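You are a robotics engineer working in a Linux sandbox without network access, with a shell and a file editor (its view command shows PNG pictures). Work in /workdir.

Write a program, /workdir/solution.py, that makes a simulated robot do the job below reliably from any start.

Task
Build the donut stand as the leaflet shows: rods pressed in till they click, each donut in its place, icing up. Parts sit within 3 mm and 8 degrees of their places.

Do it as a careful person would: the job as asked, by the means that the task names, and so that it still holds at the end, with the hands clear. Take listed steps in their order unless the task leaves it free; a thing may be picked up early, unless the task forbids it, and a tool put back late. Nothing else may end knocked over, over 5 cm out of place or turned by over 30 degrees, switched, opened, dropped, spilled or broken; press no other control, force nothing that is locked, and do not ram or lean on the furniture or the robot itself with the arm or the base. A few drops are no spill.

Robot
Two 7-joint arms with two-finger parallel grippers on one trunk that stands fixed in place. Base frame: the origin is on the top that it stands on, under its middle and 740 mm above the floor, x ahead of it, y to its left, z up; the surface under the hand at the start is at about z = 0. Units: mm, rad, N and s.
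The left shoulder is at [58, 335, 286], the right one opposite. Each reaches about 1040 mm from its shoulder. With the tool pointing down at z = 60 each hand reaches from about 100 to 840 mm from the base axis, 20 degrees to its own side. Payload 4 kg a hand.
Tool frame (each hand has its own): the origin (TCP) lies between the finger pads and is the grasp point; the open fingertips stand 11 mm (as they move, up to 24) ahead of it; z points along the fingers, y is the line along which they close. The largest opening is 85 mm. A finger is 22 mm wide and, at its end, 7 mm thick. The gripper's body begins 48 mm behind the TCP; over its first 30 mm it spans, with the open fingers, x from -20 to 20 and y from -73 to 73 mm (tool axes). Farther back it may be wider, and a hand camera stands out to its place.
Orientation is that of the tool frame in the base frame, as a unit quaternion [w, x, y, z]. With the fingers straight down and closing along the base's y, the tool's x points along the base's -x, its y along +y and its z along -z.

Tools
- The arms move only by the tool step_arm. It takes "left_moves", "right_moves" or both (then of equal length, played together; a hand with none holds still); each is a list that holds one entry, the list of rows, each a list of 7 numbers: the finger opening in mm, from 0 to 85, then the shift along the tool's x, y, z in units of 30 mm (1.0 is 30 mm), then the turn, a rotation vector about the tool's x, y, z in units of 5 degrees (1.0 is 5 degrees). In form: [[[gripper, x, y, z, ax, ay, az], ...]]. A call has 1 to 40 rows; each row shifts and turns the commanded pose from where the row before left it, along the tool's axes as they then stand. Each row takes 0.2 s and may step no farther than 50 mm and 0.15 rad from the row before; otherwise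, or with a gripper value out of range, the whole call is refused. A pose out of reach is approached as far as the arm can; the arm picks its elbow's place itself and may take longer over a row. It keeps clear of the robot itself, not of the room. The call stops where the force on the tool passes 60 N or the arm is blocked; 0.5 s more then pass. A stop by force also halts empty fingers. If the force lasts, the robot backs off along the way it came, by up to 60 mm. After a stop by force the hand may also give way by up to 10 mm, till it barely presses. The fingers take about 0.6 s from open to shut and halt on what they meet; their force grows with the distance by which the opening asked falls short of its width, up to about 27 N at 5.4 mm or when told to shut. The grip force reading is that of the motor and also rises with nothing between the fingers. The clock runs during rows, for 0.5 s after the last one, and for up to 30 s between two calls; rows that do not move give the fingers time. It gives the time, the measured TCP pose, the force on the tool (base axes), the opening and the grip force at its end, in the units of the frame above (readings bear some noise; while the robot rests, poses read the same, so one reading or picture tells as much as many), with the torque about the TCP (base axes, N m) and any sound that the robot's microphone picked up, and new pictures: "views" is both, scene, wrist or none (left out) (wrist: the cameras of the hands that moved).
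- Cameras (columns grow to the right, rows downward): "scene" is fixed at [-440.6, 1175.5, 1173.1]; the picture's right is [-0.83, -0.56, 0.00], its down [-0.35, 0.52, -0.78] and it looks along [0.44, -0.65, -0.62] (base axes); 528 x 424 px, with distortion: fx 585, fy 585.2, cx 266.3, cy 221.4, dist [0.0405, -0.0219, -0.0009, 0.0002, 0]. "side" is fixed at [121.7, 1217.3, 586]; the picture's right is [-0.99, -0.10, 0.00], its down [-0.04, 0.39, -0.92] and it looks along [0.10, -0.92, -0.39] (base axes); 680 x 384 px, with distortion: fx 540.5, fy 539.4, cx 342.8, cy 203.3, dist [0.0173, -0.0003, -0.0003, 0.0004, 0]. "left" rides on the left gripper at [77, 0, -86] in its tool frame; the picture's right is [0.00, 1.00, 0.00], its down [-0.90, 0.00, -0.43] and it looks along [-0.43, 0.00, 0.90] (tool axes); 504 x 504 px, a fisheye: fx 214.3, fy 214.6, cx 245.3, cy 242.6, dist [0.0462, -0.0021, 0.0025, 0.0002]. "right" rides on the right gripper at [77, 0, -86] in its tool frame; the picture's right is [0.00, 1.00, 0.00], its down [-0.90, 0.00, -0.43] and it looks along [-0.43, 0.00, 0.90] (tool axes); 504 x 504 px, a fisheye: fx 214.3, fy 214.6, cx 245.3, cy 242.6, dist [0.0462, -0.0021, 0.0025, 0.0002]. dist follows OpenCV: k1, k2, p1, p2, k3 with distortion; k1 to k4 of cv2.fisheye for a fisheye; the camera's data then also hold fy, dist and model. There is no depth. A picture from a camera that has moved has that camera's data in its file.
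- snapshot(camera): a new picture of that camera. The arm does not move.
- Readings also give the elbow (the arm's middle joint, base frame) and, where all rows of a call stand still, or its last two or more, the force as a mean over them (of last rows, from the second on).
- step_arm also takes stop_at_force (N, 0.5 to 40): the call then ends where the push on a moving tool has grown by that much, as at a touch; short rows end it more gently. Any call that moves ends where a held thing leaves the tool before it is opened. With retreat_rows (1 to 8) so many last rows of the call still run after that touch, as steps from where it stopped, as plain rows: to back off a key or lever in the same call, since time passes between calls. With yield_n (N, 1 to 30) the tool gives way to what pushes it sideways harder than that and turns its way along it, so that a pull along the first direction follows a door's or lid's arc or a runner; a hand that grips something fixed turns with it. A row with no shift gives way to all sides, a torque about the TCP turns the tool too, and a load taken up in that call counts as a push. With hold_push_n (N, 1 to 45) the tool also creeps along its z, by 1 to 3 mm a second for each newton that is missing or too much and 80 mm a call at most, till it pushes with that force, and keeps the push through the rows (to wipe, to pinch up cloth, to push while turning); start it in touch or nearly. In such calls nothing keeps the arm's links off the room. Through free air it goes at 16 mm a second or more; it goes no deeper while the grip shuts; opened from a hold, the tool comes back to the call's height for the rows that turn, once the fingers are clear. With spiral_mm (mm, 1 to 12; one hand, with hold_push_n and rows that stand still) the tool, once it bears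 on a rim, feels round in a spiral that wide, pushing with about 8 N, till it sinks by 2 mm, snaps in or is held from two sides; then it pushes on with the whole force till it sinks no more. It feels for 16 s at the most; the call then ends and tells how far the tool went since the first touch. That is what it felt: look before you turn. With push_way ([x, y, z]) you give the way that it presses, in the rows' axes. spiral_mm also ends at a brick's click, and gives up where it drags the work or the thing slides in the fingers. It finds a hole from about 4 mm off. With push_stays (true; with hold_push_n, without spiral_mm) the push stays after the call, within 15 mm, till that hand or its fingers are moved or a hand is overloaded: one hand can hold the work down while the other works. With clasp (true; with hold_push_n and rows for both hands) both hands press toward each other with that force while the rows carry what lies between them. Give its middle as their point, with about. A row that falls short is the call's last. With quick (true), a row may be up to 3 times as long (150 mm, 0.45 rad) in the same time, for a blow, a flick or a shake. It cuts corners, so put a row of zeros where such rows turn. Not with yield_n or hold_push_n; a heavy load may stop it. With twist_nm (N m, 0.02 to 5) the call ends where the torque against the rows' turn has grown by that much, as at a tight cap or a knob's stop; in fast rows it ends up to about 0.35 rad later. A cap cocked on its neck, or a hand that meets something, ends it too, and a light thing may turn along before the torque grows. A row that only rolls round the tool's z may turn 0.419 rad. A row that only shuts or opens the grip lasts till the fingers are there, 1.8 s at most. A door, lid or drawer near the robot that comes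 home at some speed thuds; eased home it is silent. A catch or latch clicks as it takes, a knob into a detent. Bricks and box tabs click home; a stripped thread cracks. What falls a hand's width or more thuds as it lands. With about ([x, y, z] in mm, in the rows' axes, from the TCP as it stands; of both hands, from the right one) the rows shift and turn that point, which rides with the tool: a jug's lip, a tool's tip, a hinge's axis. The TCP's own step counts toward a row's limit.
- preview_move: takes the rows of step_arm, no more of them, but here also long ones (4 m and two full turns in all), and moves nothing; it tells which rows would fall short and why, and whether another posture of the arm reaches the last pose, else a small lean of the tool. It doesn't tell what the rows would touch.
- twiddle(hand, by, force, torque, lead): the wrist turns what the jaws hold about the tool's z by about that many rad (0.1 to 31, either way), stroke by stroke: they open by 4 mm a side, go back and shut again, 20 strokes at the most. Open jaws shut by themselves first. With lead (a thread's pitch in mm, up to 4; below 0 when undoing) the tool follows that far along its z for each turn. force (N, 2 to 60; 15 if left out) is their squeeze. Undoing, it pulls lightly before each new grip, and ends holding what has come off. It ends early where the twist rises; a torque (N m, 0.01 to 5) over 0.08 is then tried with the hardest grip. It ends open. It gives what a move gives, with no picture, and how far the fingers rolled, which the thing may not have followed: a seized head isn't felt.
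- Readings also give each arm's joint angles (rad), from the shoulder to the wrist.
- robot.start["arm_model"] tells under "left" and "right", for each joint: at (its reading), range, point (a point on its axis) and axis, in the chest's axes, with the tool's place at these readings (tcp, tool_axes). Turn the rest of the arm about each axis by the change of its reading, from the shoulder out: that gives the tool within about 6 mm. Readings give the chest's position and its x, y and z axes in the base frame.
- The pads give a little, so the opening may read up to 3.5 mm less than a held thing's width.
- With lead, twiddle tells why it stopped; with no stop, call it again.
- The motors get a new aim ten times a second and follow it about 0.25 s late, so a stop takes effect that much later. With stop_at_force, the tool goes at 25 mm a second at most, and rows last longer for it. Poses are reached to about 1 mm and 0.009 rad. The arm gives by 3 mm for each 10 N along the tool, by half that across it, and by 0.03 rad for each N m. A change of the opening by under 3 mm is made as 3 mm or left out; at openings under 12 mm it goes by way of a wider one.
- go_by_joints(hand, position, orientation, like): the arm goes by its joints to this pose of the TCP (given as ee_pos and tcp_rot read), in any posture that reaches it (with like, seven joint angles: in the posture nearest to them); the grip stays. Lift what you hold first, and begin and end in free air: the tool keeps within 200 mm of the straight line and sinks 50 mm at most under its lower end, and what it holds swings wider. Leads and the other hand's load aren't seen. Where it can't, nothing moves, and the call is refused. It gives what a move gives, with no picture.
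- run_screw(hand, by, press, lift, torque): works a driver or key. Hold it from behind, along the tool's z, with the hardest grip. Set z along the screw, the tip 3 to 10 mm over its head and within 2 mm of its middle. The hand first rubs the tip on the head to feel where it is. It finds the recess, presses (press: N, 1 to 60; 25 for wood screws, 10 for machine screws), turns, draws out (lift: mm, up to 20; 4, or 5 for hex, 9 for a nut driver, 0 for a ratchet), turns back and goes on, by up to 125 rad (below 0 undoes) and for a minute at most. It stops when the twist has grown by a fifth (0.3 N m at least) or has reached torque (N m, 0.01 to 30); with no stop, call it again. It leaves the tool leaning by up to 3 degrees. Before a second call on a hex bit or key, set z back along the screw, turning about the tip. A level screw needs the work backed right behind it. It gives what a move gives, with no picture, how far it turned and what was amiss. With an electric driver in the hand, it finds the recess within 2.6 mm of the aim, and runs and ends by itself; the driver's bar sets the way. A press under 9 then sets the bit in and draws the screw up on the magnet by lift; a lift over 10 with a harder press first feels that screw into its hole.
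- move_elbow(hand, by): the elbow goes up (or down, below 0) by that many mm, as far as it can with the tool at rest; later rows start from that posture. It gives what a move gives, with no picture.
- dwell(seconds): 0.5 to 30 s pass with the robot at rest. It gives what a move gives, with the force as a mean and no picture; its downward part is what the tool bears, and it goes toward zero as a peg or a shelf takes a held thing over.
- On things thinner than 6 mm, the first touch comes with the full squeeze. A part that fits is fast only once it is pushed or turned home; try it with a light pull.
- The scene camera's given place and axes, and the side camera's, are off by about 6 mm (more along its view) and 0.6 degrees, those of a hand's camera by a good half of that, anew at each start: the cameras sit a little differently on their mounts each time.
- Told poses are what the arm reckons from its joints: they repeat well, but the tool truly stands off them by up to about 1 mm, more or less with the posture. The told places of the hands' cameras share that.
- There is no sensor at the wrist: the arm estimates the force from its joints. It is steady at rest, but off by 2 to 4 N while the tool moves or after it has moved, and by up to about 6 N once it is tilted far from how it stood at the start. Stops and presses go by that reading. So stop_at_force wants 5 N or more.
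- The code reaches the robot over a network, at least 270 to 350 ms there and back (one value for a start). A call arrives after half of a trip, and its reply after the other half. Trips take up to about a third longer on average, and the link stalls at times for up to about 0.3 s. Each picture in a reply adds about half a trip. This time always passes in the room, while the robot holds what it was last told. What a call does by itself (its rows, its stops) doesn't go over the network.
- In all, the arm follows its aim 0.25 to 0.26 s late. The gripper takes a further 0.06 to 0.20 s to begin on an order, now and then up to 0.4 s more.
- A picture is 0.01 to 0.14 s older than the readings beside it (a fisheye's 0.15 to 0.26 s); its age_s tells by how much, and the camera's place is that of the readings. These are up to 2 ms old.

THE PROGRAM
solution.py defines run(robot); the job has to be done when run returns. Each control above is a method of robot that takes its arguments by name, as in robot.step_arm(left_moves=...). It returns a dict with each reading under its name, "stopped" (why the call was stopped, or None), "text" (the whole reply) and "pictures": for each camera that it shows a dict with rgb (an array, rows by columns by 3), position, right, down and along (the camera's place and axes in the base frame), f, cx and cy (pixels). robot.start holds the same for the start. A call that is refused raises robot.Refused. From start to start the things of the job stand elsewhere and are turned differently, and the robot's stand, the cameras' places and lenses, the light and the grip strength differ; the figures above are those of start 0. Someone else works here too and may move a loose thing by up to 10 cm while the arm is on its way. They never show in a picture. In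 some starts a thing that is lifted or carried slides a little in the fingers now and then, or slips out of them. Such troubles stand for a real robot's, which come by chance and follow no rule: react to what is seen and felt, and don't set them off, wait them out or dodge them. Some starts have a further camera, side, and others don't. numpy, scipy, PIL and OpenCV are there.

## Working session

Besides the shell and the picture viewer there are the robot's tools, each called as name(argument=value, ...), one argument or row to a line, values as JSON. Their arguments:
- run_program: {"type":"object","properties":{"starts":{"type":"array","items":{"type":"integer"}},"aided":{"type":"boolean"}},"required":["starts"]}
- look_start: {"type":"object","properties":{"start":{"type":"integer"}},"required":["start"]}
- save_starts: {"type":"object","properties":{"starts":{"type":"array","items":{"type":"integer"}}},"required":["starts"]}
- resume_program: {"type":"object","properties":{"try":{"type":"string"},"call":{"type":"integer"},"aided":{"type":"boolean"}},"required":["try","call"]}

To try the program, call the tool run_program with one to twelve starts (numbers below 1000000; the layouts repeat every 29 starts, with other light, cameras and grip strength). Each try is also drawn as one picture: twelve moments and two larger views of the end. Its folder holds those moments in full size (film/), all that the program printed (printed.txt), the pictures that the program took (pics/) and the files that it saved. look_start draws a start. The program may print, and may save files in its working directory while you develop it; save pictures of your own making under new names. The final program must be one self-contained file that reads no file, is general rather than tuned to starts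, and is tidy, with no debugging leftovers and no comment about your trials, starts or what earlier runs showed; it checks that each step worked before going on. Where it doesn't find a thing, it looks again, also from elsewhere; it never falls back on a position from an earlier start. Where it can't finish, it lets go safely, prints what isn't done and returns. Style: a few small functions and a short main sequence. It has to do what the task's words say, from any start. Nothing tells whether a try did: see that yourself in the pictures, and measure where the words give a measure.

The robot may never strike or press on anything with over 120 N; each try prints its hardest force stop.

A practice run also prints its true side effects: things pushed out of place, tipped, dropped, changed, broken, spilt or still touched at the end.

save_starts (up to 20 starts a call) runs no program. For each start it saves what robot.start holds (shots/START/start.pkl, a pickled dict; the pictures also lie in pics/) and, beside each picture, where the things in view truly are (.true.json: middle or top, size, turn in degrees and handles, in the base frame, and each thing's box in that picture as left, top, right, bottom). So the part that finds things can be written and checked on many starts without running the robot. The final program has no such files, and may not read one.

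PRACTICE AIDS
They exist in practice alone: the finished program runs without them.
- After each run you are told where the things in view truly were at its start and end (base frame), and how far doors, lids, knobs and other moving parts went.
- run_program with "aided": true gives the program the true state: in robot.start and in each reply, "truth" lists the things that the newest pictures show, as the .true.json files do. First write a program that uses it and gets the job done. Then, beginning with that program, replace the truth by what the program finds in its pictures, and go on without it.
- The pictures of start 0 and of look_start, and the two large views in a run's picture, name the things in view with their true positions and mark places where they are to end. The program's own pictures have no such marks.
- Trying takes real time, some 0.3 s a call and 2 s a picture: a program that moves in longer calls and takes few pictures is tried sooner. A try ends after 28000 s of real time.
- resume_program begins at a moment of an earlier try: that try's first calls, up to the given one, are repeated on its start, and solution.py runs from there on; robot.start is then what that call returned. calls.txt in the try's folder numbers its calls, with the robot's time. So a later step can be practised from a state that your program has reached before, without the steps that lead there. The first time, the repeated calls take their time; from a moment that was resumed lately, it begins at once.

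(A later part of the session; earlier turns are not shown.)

View /workdir/v/rods.png

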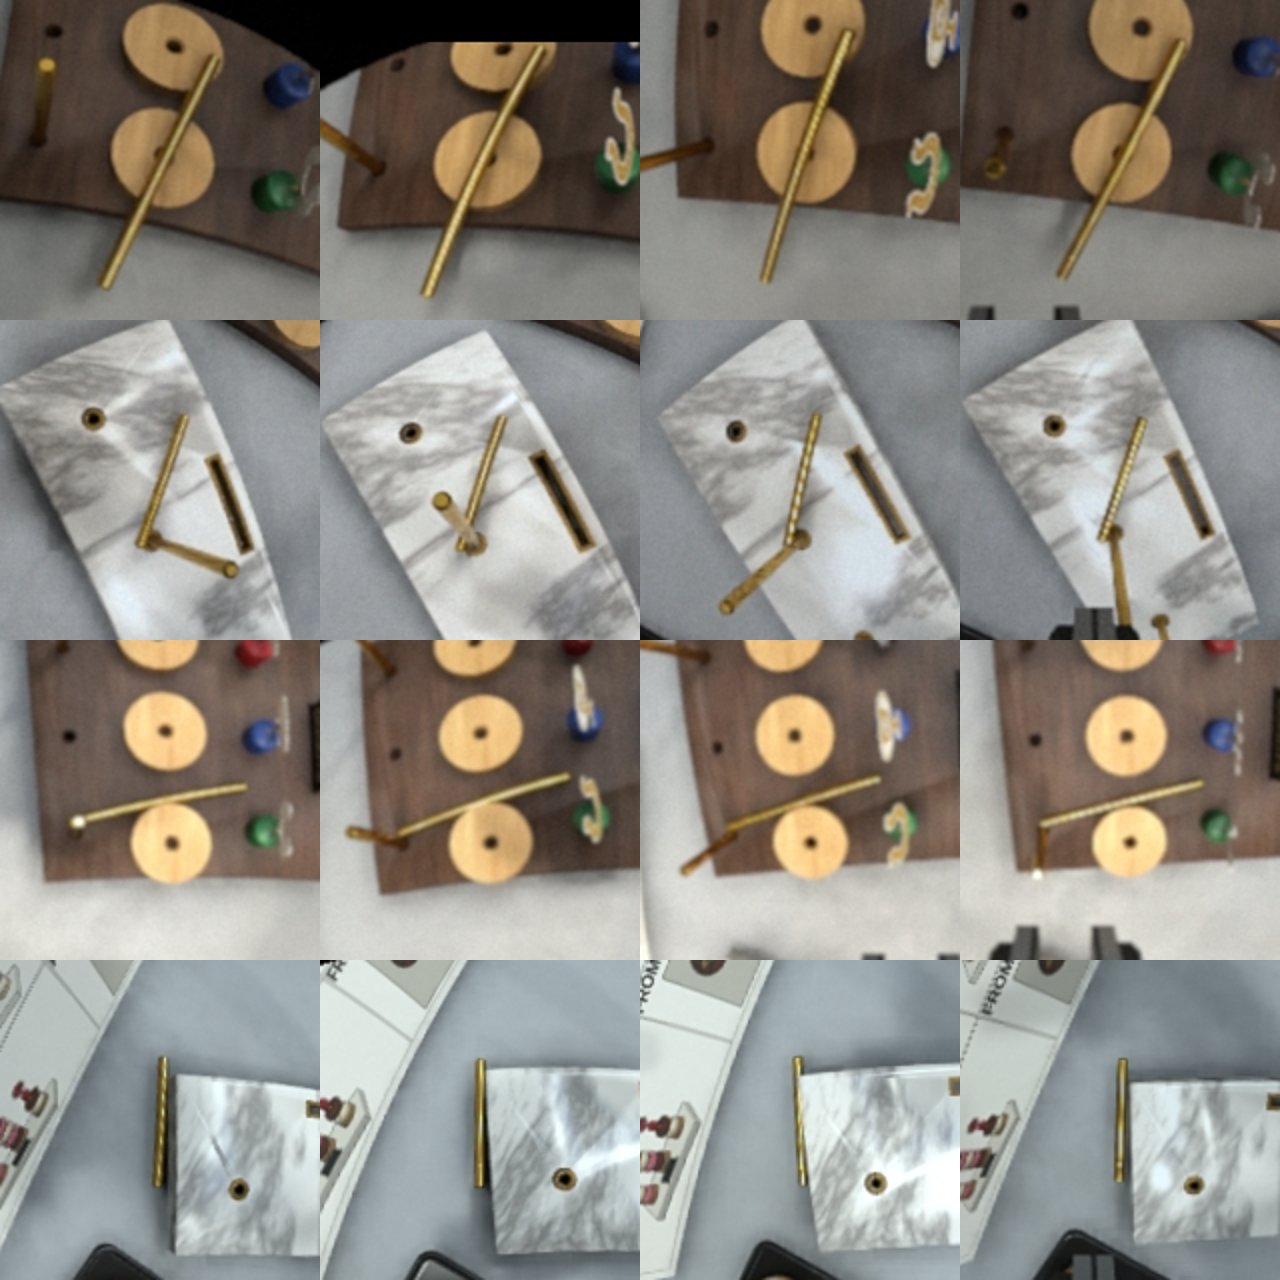

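```bash
cd /workdir && ls && wc -l src/* && cat build.sh force.sh near2.py
```

```text
__pycache__
build.sh
cal.py
crop.py
d0r.npy
d1.py
d10.py
d11.py
d12.py
d13.py
d14.py
d15.py
d16.py
d17.py
d18.py
d19.py
d2.py
d20.py
d21.py
d21b.py
d22.py
d23.py
d24.py
d25.py
d26.py
d27.py
d28.py
d3.py
d4.py
d5.py
d6.py
d7.py
d8.py
d9.py
dg.py
dg2.py
dg3.py
dry.py
ed.py
ev56.py
ex.py
ex2.py
exp1.py
exp_drop.py
exp_flip.py
exp_force.py
exp_force_old.py
exp_hand.py
fk.py
fl.py
fl.sh
force.sh
fr.py
fy.py
fy2.py
geo.py
gridv.py
lay.py
lg.sh
lint.py
log.txt
mont.py
mv.py
mv2.py
near.py
near2.py
off.py
pics
plan_test.py
proto.py
proto2.py
pt2.py
pt3.py
reg_seen.py
reg_stock.py
rk.py
rods.py
rp.py
runs
seg.sh
shots
sign_test.py
sign_test2.py
slide.py
slips.py
slips2.py
solution.py
solution_056.py
src
src_v1
src_v10
src_v10pre
src_v11
src_v12
src_v13_shove
src_v14
src_v2
src_v3
src_v4
src_v5
src_v6
src_v7
src_v8
src_v9
src_v9pre
start0
t1.py
t10.py
t11.py
t12.py
t13.py
t14.py
t15.py
t16.py
t17.py
t18.py
t19.py
t2.py
t20.py
t21.py
t22.py
t3.py
t4.py
t5.py
t6.py
t7.py
t8.py
t9.py
t_lift.py
t_ring.py
t_ring2.py
t_ring3.py
tr.py
v
vt.py
   72 src/dbg.py
  133 src/p1_model.py
  245 src/p2_arm.py
   56 src/p3_picture.py
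  100 src/p4_find.py
  141 src/p5_edges.py
  122 src/p5b_fallen.py
  156 src/p6_plan.py
  197 src/p7_job.py
  385 src/p8_hand.py
  343 src/p9_main.py
 1950 total
#!/bin/bash
# ./build.sh [final] | [RUN STEP [COUNT]]
cd /workdir
if [ "$1" = final ]; then cat src/p[0-9]*.py | grep -v '^ *note(' | sed -e :a -e '/^\n*$/{$d;N;ba' -e '}' > solution.py; exit; fi
cat src/p[0-9]*.py > solution.py
python3 - "$@" >> solution.py <<'P'
import sys,pickle,glob
a=sys.argv[1:]; R=None; C=0
if a and a[0]!='-':
    d=glob.glob(f'/workdir/runs/{a[0]}*')[0]; R=pickle.load(open(d+'/states.pkl','rb'))[int(a[1])]
    L=open(d+'/log.txt').read().split('\n'); T=[l.split()[1] for l in L if l.startswith(f'#{R[0]} ')][0]
    print('resume',d,'log call',R[0],T,[l for l in open(d+'/calls.txt').read().split('\n') if l and abs(float(l.split()[1])-float(T[1:]))<0.6],file=sys.stderr)
if len(a)>2: C=int(a[2])
if len(a)>3: R=(int(a[3]),R[1],a[4])
print(f'RESUME={R!r}\nCOUNT={C}\nFROM={d if R else None!r}')
P
cat src/dbg.py >> solution.py
python3 -m py_compile solution.py
#!/bin/bash
cd /workdir; ./build.sh - 0 ${2:-0} && cat exp_force.py >> solution.py && echo "FORCE=$1" >> solution.py && python3 -m py_compile solution.py
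import sys,types,pickle; sys.path.insert(0,'/workdir')
from t_lift import *
from PIL import Image
def picture(d):
    arm=types.SimpleNamespace(point=d['point'],turn=N.Rot.from_quat(d['turn']),width=d['width'],mounting=d['mounting']); return N.Picture(d['pic'],arm)
def views(run,n):
    D=pickle.load(open(f'/workdir/runs/{run}/data.pkl','rb')); return [d for d in D if n-12<d['n']<=n][-4:]
if __name__=='__main__':
    cases=[('063_start154',262,(352,-246,34)),('063_start158',423,(303,-82,27)),('063_start161',127,(306,-224,24)),('063_start162',421,(422,62,4))]
    im=Image.new('RGB',(1280,1280))
    for r,(run,n,m) in enumerate(cases):
        for k,d in enumerate(views(run,n)):
            p=picture(d); u,v=p.project(np.array([m],float))[0]
            im.paste(Image.fromarray(d['pic']['rgb']).crop((int(u)-80,int(v)-80,int(u)+80,int(v)+80)).resize((320,320),Image.BICUBIC),(320*k,320*r))
    im.save('/workdir/v/rods.png')
```

```bash
cd /workdir && cat src/p1_model.py src/p2*.py src/p3*.py
```

```text
"""Builds the donut stand: rods, discs, donuts, finials and sign, in the leaflet's order."""
import collections
import contextlib
import functools
import itertools
from dataclasses import dataclass

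import cv2
import numpy as np
from scipy.optimize import least_squares
from scipy.spatial.transform import Rotation as Rot

# ---------------------------------------------------------------- the kit (mm, degrees)

UP = np.array([0.0, 0.0, 1.0])
BASE_TOP, RACK_TOP, TRAY_TOP = 24.0, 20.0, 5.0
BUSHES = {'left': (-95, 16), 'middle': (0, 16), 'right': (95, 16)}
SLOT = (0, -51.1)
PEGS = [(x, y, RACK_TOP) for step, y in ((75, 0), (70, -70)) for x in (-step, 0, step)]
SEAT = 8.0
CAP_DEPTH, FIGURE_LEAN = 13.0, 9.5
HALF_THICKNESS = {'rod': 4.0, 'finial': 11.5, 'sign': 3.0}

# name: kind, width, height, place in the rack
KIT = {
    'short rod': ('rod', 8, 100, (-70, 64, 4)),
    'medium rod': ('rod', 8, 126, (0, 64, 4)),
    'long rod': ('rod', 8, 152, (70, 64, 4)),
    'horseshoe': ('finial', 23, 65, (-70, -70, RACK_TOP)),
    'trophy': ('finial', 23, 65, (0, -70, RACK_TOP)),
    'rose': ('finial', 23, 65, (70, -70, RACK_TOP)),
    'sign': ('sign', 72, 37, (0, -120, 4)),
    'disc': ('disc', 56, 11, None),
    'chocolate': ('donut', 54, 26, None),
    'strawberry': ('donut', 54, 26, None),
    'vanilla': ('donut', 54, 26, None),
    'dough': ('donut', 54, 26, None),  # any donut that lies icing down
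}
STEPS = [
    ('medium rod', 'left'), ('long rod', 'middle'), ('short rod', 'right'),
    ('disc', 'left'), ('disc', 'middle'), ('disc', 'right'),
    ('strawberry', 'left'), ('chocolate', 'middle'), ('vanilla', 'right'),
    ('vanilla', 'left'), ('strawberry', 'middle'), ('chocolate', 'right'),
    ('chocolate', 'left'), ('vanilla', 'middle'), ('strawberry', 'middle'),
    ('rose', 'right'), ('horseshoe', 'left'), ('trophy', 'middle'),
    ('sign', 'slot'),
]


class Trouble(Exception):
    """A step did not go as it should."""


class Slipped(Trouble):
    """The load has left the fingers."""


class Silent(Trouble):
    """A rod has not clicked; only one of its two like ends does."""


class Part:
    """A part of the kit; foot is the middle of its underside, axis the way from there to its top."""

    def __init__(self, name, foot, yaw=0.0, axis=UP, racked=False):
        self.name, self.foot, self.yaw, self.axis, self.racked = name, foot, yaw, axis, racked
        self.kind, self.width, self.height, self.home = KIT[name]
        self.is_ring, self.lying = self.kind in ('disc', 'donut'), axis[2] < 0.75

    def along(self, share):
        return self.foot + share * self.height * self.axis

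    def axes(self, heading):
        """Its own axes, turned about its z by the heading."""
        tilt = np.arccos(self.axis[2]) * spin(bearing_of(self.axis)).apply([0, 1, 0])
        return Rot.from_rotvec(tilt) * spin(self.yaw + heading)

    def figure(self):
        """A standing finial, reckoned along its flat figure, which leans back."""
        axis = Rot.from_euler('xz', [-FIGURE_LEAN, self.yaw], degrees=True).apply(UP)
        return Part(self.name, self.foot + spin(self.yaw).apply([0, -6.7, 0]), self.yaw, axis)

    def blocks(self):
        """Upright rounded boxes round it: x, y, yaw, half length, half width, radius, top."""
        if self.axis[2] < 1:
            middle, top = self.along(0.5), max(self.foot[2], self.along(1)[2]) + 4
            return [(*middle[:2], bearing_of(self.axis), apart(self.foot, middle), 0, self.width / 2, top)]
        x, y, z = self.foot
        if self.kind == 'sign':
            return [(x, y, self.yaw, 36, 3, 0, z + self.height)]
        if self.kind == 'finial':
            return [(x, y, 0, 0, 0, 11.5, z + 22), (x, y, self.yaw, 21, 7, 0, z + self.height)]
        if self.kind == 'donut':
            return [(x, y, 0, 0, 0, 27, z + 19), (x, y, 0, 0, 0, 21, z + self.height)]
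        return [(x, y, 0, 0, 0, self.width / 2, z + self.height)]

    def shells(self):
        """Point sets whose convex hulls hold it."""
        for x, y, yaw, length, width, radius, top in self.blocks():
            rim = circle(radius + 2, 12) + np.sign(circle(1, 12)) * [length, width, 0]
            yield at((x, y, yaw), [*(rim + self.foot[2] * UP), *(rim + top * UP)])


def spin(yaw):
    return Rot.from_euler('z', yaw, degrees=True)


def at(frame, points):
    """Points given in a frame (x, y, yaw) on the table, in the robot's base frame."""
    return spin(frame[2]).apply(np.array(points, float)) + [frame[0], frame[1], 0]


def within(frame, points):
    """The reverse of at."""
    return spin(-frame[2]).apply(points - np.array([frame[0], frame[1], 0]))


def circle(radius, count=24):
    return radius * spin((np.arange(count)[:, None] + 0.5) * 360 / count).apply([1, 0, 0])


def bearing_of(way):
    return np.degrees(np.arctan2(way[1], way[0]))


def unit(v):
    return v / np.linalg.norm(v, axis=-1, keepdims=True)


def apart(a, b):
    return float(np.hypot(a[0] - b[0], a[1] - b[1]))


# ---------------------------------------------------------------- arms

SIGN, OTHER = {'left': 1, 'right': -1}, {'left': 'right', 'right': 'left'}
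UPPER_ARM, FOREARM, WRIST_TO_TCP = 421.0, 314.0, 309.5
TOUCH, CREEP = 6.0, 1.2  # the force that counts as a touch, and the stride in which one is felt for


def attitude(yaw, pitch=0.0):
    """Fingers down, the camera facing along yaw; a pitch below 0 brings the camera on top."""
    return Rot.from_euler('ZY', [yaw, -pitch], degrees=True) * Rot.from_quat([0, 1, 0, 0])


def heading_of(turn):
    return bearing_of(turn.apply([0, 1, 0])) - 90


def posture(side, point, turn, swivel=0.0):
    """Joint angles for a tool pose, the elbow swivelled from on top, and their room to their ends."""
    def zyz(m):
        return np.arctan2(m[1, 2], m[0, 2]), np.arccos(np.clip(m[2, 2], -1, 1)), np.arctan2(m[2, 1], -m[2, 0])

    s = SIGN[side]
    wrist = point - WRIST_TO_TCP * turn.apply(UP) - [60, 330 * s, 286]
    span, bearing = np.linalg.norm(wrist), np.arctan2(wrist[1], wrist[0])
    elbow = np.arccos(np.clip((span ** 2 - UPPER_ARM ** 2 - FOREARM ** 2) / (2 * UPPER_ARM * FOREARM), -1, 1))
    lift = np.arccos(wrist[2] / span) - np.arcsin(min(1, FOREARM * np.sin(elbow) / span))
    upper = Rot.from_rotvec(swivel * wrist / span) * Rot.from_euler('ZY', [bearing, lift])
    a, b, c = zyz(upper.as_matrix()) if swivel else (bearing, lift, 0.0)
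    if abs(c) > np.pi / 2:
        a, b, c = a - np.pi * np.sign(a), -b, c - np.pi * np.sign(c)
    roll, flex, twist = zyz(((upper * Rot.from_euler('y', elbow)).inv() * turn * spin(180)).as_matrix())
    room = min((span - 247) / 80, (728 - span) / 60, 2.0 - flex, flex - 0.3, 2.5 - abs(roll),
               2.85 - abs(twist), 2.0 - abs(bearing), (np.hypot(*wrist[:2]) - 150) / 100)
    return [-s * a, b, s * c, elbow, s * roll, flex, s * twist], room


def fingertip(opening):
    """How far the fingertips stand ahead of the TCP."""
    return np.interp(opening, [0, 25, 55, 72, 85], [24, 23.5, 20, 15.5, 11])


def box(x0, x1, y0, y1, z0, z1):
    """Points on a box's surface."""
    ticks = [np.linspace(a, b, int((b - a) / 7) + 2) for a, b in ((x0, x1), (y0, y1), (z0, z1))]
    grid = np.stack(np.meshgrid(*ticks), -1).reshape(-1, 3)
    return grid[((grid == grid.min(0)) | (grid == grid.max(0))).any(1)]


def gripper(opening):
    """The gripper's pieces, as points in the tool frame."""
    half, tip = opening / 2, fingertip(opening)
    knee, root = np.array([0, half + 30, tip - 40]), np.array([0, 66, -68])
    outer = np.vstack([box(-14, 14, -14, 0, -3, 0) + p for p in np.linspace(knee, root, 8)])
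    inner = np.vstack([box(-19, 19, 0, 10, -3, 0) + p for p in np.linspace([0, half + 3, tip - 38], [0, 12, -70], 8)])
    finger = [box(-11, 11, half, half + 9, tip - 37, tip), outer, inner]
    return finger + [p * [1, -1, 1] for p in finger] + [box(-20, 20, -36, 36, -78, -48),
                                                        box(-32, 32, -42, 42, -100, -78)]


@functools.cache
def hull(opening):
    """Points all over the hand, its camera and the wrist, in the tool frame."""
    wrist = [circle(38 if z > -150 else 48, 30) + z * UP for z in range(-100, -330, -10)]
    return np.vstack([*gripper(opening), *wrist, box(-56, -30, -22, 22, -120, -80), box(66, 97, -14, 14, -112, -80),
                      box(38, 70, -10, 10, -122, -102), box(35, 85, -45, 45, -165, -135)])


def clearance(points, blocks):
    """The least distance of the points from the blocks."""
    blocks = np.array(blocks, float)
    blocks = blocks[np.hypot(*(blocks[:, :2] - points[0, :2]).T) - blocks[:, 3:6].sum(1) < 330]
    x, y, yaw, length, width, radius, top = blocks.T[..., None]
    dx, dy, c, s = points[:, 0] - x, points[:, 1] - y, np.cos(np.radians(yaw)), np.sin(np.radians(yaw))
    beside = np.hypot(np.maximum(abs(dx * c + dy * s) - length, 0), np.maximum(abs(dy * c - dx * s) - width, 0))
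    return np.maximum(beside - radius, points[:, 2] - top).min(initial=100)


def best_posture(side, points, turn):
    """The posture at the first point that keeps most room at all of them, and that room."""
    best = None, -np.inf
    for swivel in (0.0, 0.45, -0.45):
        found = [posture(side, point, turn, swivel) for point in points]
        room = min(0.45, *(r for _, r in found)) - 0.1 * abs(swivel)
        if room > best[1]:
            best = found[0][0], room
        if room > 0.35:
            break
    return best


def aloft(side, point, turn, height):
    """The point raised to travel height, and drawn toward the shoulder if it is far out."""
    high = np.array([point[0], point[1], max(height, point[2])])
    wrist = high - WRIST_TO_TCP * turn.apply(UP) - [60, 330 * SIGN[side], 286]
    excess = np.hypot(*wrist[:2]) - np.sqrt(650 ** 2 - wrist[2] ** 2)
    return high - max(0, excess) * unit(wrist * [1, 1, 0])


class Arm:
    """One arm: its last readings, the pose that it was last told, and its camera's mounting error."""

    def __init__(self, robot, side):
        self.robot, self.side, self.clicks, self.load = robot, side, 0, None
        self.read(robot.start)
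        self.aim, self.facing, self.opening = self.point, self.turn, 85.0
        self.mounting = np.zeros(6)

    def read(self, reply):
        w, x, y, z = reply[f'{self.side}_tcp_rot']
        self.point, self.turn = np.array(reply[f'{self.side}_ee_pos'], float), Rot.from_quat([x, y, z, w])
        self.width, self.squeeze = reply[f'{self.side}_gripper_width'], reply[f'{self.side}_finger_force']
        self.force = np.array(reply[f'{self.side}_wrist_force'], float)
        self.clicks += any(line.startswith('heard') and 'snap' in line for line in reply['text'].splitlines())

    def rest(self):
        """Waits a moment; gives the grip force."""
        self.read(self.robot.dwell(seconds=0.8))
        return self.squeeze

    def holds(self):
        """Whether the fingers bear on something; a doubtful reading is taken again at rest."""
        return (self.squeeze > 0.4 or any(self.rest() > 0.4 for _ in range(3))) and self.width > 3

    def settle(self, reply, point, turn):
        """Notes where a call toward a pose has left the hand, and that its load is still there; gives any stop."""
        self.read(reply)
        way, stop = point - self.aim, reply['stopped'] or 'out of reach' * ('out of reach' in reply['text'])
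        if "row's line" in stop:
            point = self.aim + way * np.clip((self.point - self.aim) @ way / (way @ way), 0, 1)
        elif stop:
            point, turn = self.point, self.turn
        self.aim, self.facing = point, turn
        if self.load and not self.load.is_there():
            self.load = None
            raise Slipped('it slipped out of the fingers')
        return stop

    def moves(self, rows):
        return {f'{self.side}_moves': [[[float(v) for v in (self.opening, *row)] for row in rows]]}

    def step(self, rows, point, turn, **feel):
        try:
            return self.settle(self.robot.step_arm(**self.moves(rows), **feel), point, turn)
        except self.robot.Refused as refusal:
            raise Trouble(f'a move was refused ({refusal})') from refusal

    def move(self, point, stride=40, **feel):
        """Goes straight to the point; tells whether it got there, rather than to a touch that was asked for."""
        for _ in range(4):
            way = self.facing.inv().apply(point - self.aim)
            count = int(np.clip(np.ceil(np.linalg.norm(way) / stride), 1, 40))
            stop = self.step([[*way / count / 30, 0, 0, 0]] * count, point, self.facing, **feel)
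            if 'left the tool' not in stop:
                break
        if stop and "row's line" not in stop:
            raise Trouble(f'the {self.side} hand did not get to {point.round()} ({stop})')
        return not stop

    def face(self, turn):
        """Turns the tool a little, on the spot."""
        way = (self.facing.inv() * turn).as_rotvec(degrees=True)
        count = int(np.linalg.norm(way) / 8) + 1
        self.step([[0, 0, 0, *way / count / 5]] * count, self.aim, turn)

    def sink(self, by):
        """Goes straight down, creeping at the end; tells whether it got there, rather than to a touch."""
        end = self.aim - by * UP
        return ((by < 20 or self.move(end + 8 * UP, 10, stop_at_force=TOUCH))
                and self.move(end, CREEP, stop_at_force=TOUCH))

    def grip(self, *openings):
        """Moves the fingers through the openings in turn."""
        self.opening, self.load = openings[-1], None
        rows = [[float(opening)] + [0.0] * 6 for opening in (*openings, self.opening, self.opening)]
        self.settle(self.robot.step_arm(**{f'{self.side}_moves': [rows]}), self.aim, self.facing)

    def swing(self, point, turn, onward=(), choosy=True):
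        """Goes through free air by the joints, into a posture that also suits the onward points."""
        x, y, z, w = turn.as_quat().tolist()
        wish = {'like': [float(q) for q in best_posture(self.side, [point, *onward], turn)[0]]} if choosy else {}
        try:
            reply = self.robot.go_by_joints(hand=self.side, position=point.tolist(), orientation=[w, x, y, z], **wish)
        except self.robot.Refused:
            return False
        return not self.settle(reply, point, turn)

    def rows_through(self, poses):
        """The rows that lead through the poses, or none if the arm would fall short of one."""
        rows = [[*r.inv().apply(q - p) / 30, *(r.inv() * t).as_rotvec(True) / 5]
                for (p, r), (q, t) in itertools.pairwise([(self.aim, self.facing), *poses])]
        fine = len(rows) <= 40 and 'every row is in reach' in self.robot.preview_move(**self.moves(rows))['text']
        return rows if fine else []

    def reaches(self, points):
        way = [point for start, end in itertools.pairwise([self.aim, *points])
               for point in np.linspace(start, end, int(np.linalg.norm(end - start) / 30) + 2)[1:]]
        return not way or bool(self.rows_through([(point, self.facing) for point in way]))

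    def path(self, point, turn, yaw):
        """Poses a row apart on the straight way to a pose, the hand turning about the vertical by yaw."""
        lean = ((spin(yaw) * self.facing).inv() * turn).as_rotvec(degrees=True)
        count = int(max(np.linalg.norm(point - self.aim) / 45, (abs(yaw) + np.linalg.norm(lean)) / 8.4)) + 1
        return [(self.aim + s * (point - self.aim), spin(s * yaw) * self.facing * Rot.from_rotvec(s * lean, True))
                for s in np.linspace(0, 1, count + 1)[1:]]

    def glide(self, point, turn, onward=()):
        """Goes straight through free air, turning the way round that winds the wrist least if the arm can."""
        short = (heading_of(turn) - heading_of(self.facing) + 180) % 360 - 180
        paths = [self.path(point, turn, yaw) for yaw in (short, short - np.copysign(360, short))]
        for poses in sorted(paths, key=lambda poses: max(abs(posture(self.side, *pose)[0][6]) for pose in poses)):
            if rows := self.rows_through(poses + [(p, turn) for p in onward]):
                return not self.step(rows[:len(poses)], point, turn)
        return False

    def withdraw(self):
        """Goes to its own side of the robot's front."""
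        front = np.array([420.0, 280.0 * SIGN[self.side], 380.0]), attitude(180)
        if not self.swing(*front):
            self.glide(*front)

    def jump(self, point, turn, onward=()):
        """Gets to a pose from which the onward points are in reach, if need be by a detour; tells whether it did."""
        ways = self.swing, self.glide, self.swing, self.glide, functools.partial(self.swing, choosy=False)
        for attempt, go in enumerate(ways):
            if attempt > 1:
                self.withdraw()
            if go(point, turn, onward) and self.reaches(onward):
                return True
        return False

    def rise(self):
        """Goes up to where the hand is above everything."""
        if self.aim[2] < 220:
            self.move(np.array([*self.aim[:2], 220]))
        self.move(aloft(self.side, self.aim, self.facing, 290))

    def park(self):
        spot = np.array([150.0, 820.0 * SIGN[self.side], 350.0])
        if np.linalg.norm(self.point - spot) > 20:
            self.jump(spot, attitude(-110 * SIGN[self.side]))

    def look(self):
        return Picture(self.robot.snapshot(camera=self.side)['pictures'][self.side], self)


# ---------------------------------------------------------------- pictures


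class Picture:
    """A hand camera's picture, with what the hand and other things hide in it."""

    def __init__(self, shot, arm):
        self.shot, self.mounting = shot, arm.mounting
        rgb = cv2.GaussianBlur(shot['rgb'].astype(np.float32), (0, 0), 0.6)
        grey = (rgb.min(2) > 0.72 * rgb.max(2)) & (rgb.min(2) > 80) & (rgb.max(2) < 245)
        tint = np.median(rgb[grey] / rgb[grey].mean(1, keepdims=True), 0)
        self.rgb = np.maximum(rgb / tint.astype(np.float32), rgb * (rgb > 245))
        self.open = np.zeros(rgb.shape[:2], np.uint8)
        cv2.circle(self.open, (round(shot['cx']), round(shot['cy'])), 240, 1, -1)
        for piece in gripper(arm.width):
            self.hide(arm.point + arm.turn.apply(piece))
        self.bench_grey = np.median(self.plan(arm.point * [1, 1, 0], 200, 8)[1][..., 0])

    def pose(self, mounting=None):
        """The camera's place and axes, corrected by its mounting error (mm, degrees)."""
        error = self.mounting if mounting is None else mounting
        axes = np.array([self.shot['right'], self.shot['down'], self.shot['along']], float)
        return self.shot['position'] + error[:3] @ axes, Rot.from_rotvec(-error[3:], degrees=True).as_matrix() @ axes

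    def project(self, points, mounting=None):
        place, axes = self.pose(mounting)
        local = (points - place) @ axes.T
        off = np.hypot(local[..., 0], local[..., 1]) + 1e-9
        angle = np.arctan2(off, local[..., 2])
        bent = angle * np.polyval([*self.shot['dist'][::-1], 1], np.minimum(angle, 1.6) ** 2) / off
        return local[..., :2] * bent[..., None] * [self.shot['f'], self.shot['fy']] + [self.shot['cx'], self.shot['cy']]

    def hide(self, points):
        cv2.fillConvexPoly(self.open, cv2.convexHull(self.project(points).round().astype(np.int32)), 0)

    def behind(self, parts):
        """Marks what the parts hide."""
        for part in parts:
            for shell in part.shells():
                self.hide(shell)
        return self

    def read(self, pixels):
        """Colours at the pixels, and whether each is in plain view."""
        grid = pixels.reshape(-1, pixels.shape[-2], 2).astype(np.float32)
        values = cv2.remap(self.rgb, grid, None, cv2.INTER_LINEAR)
        seen = cv2.remap(self.open, grid, None, cv2.INTER_NEAREST) > 0
        return values.reshape(*pixels.shape[:-1], -1), seen.reshape(pixels.shape[:-1])

    def plan(self, middle, reach, cell):
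        """The level plane round the middle as seen from above: its points, colours and what is seen."""
        ticks = np.arange(-reach, reach + cell / 2, cell)
        points = middle + np.stack([*np.meshgrid(ticks, ticks), np.zeros((len(ticks),) * 2)], -1)
        return points, *self.read(self.project(points))
```

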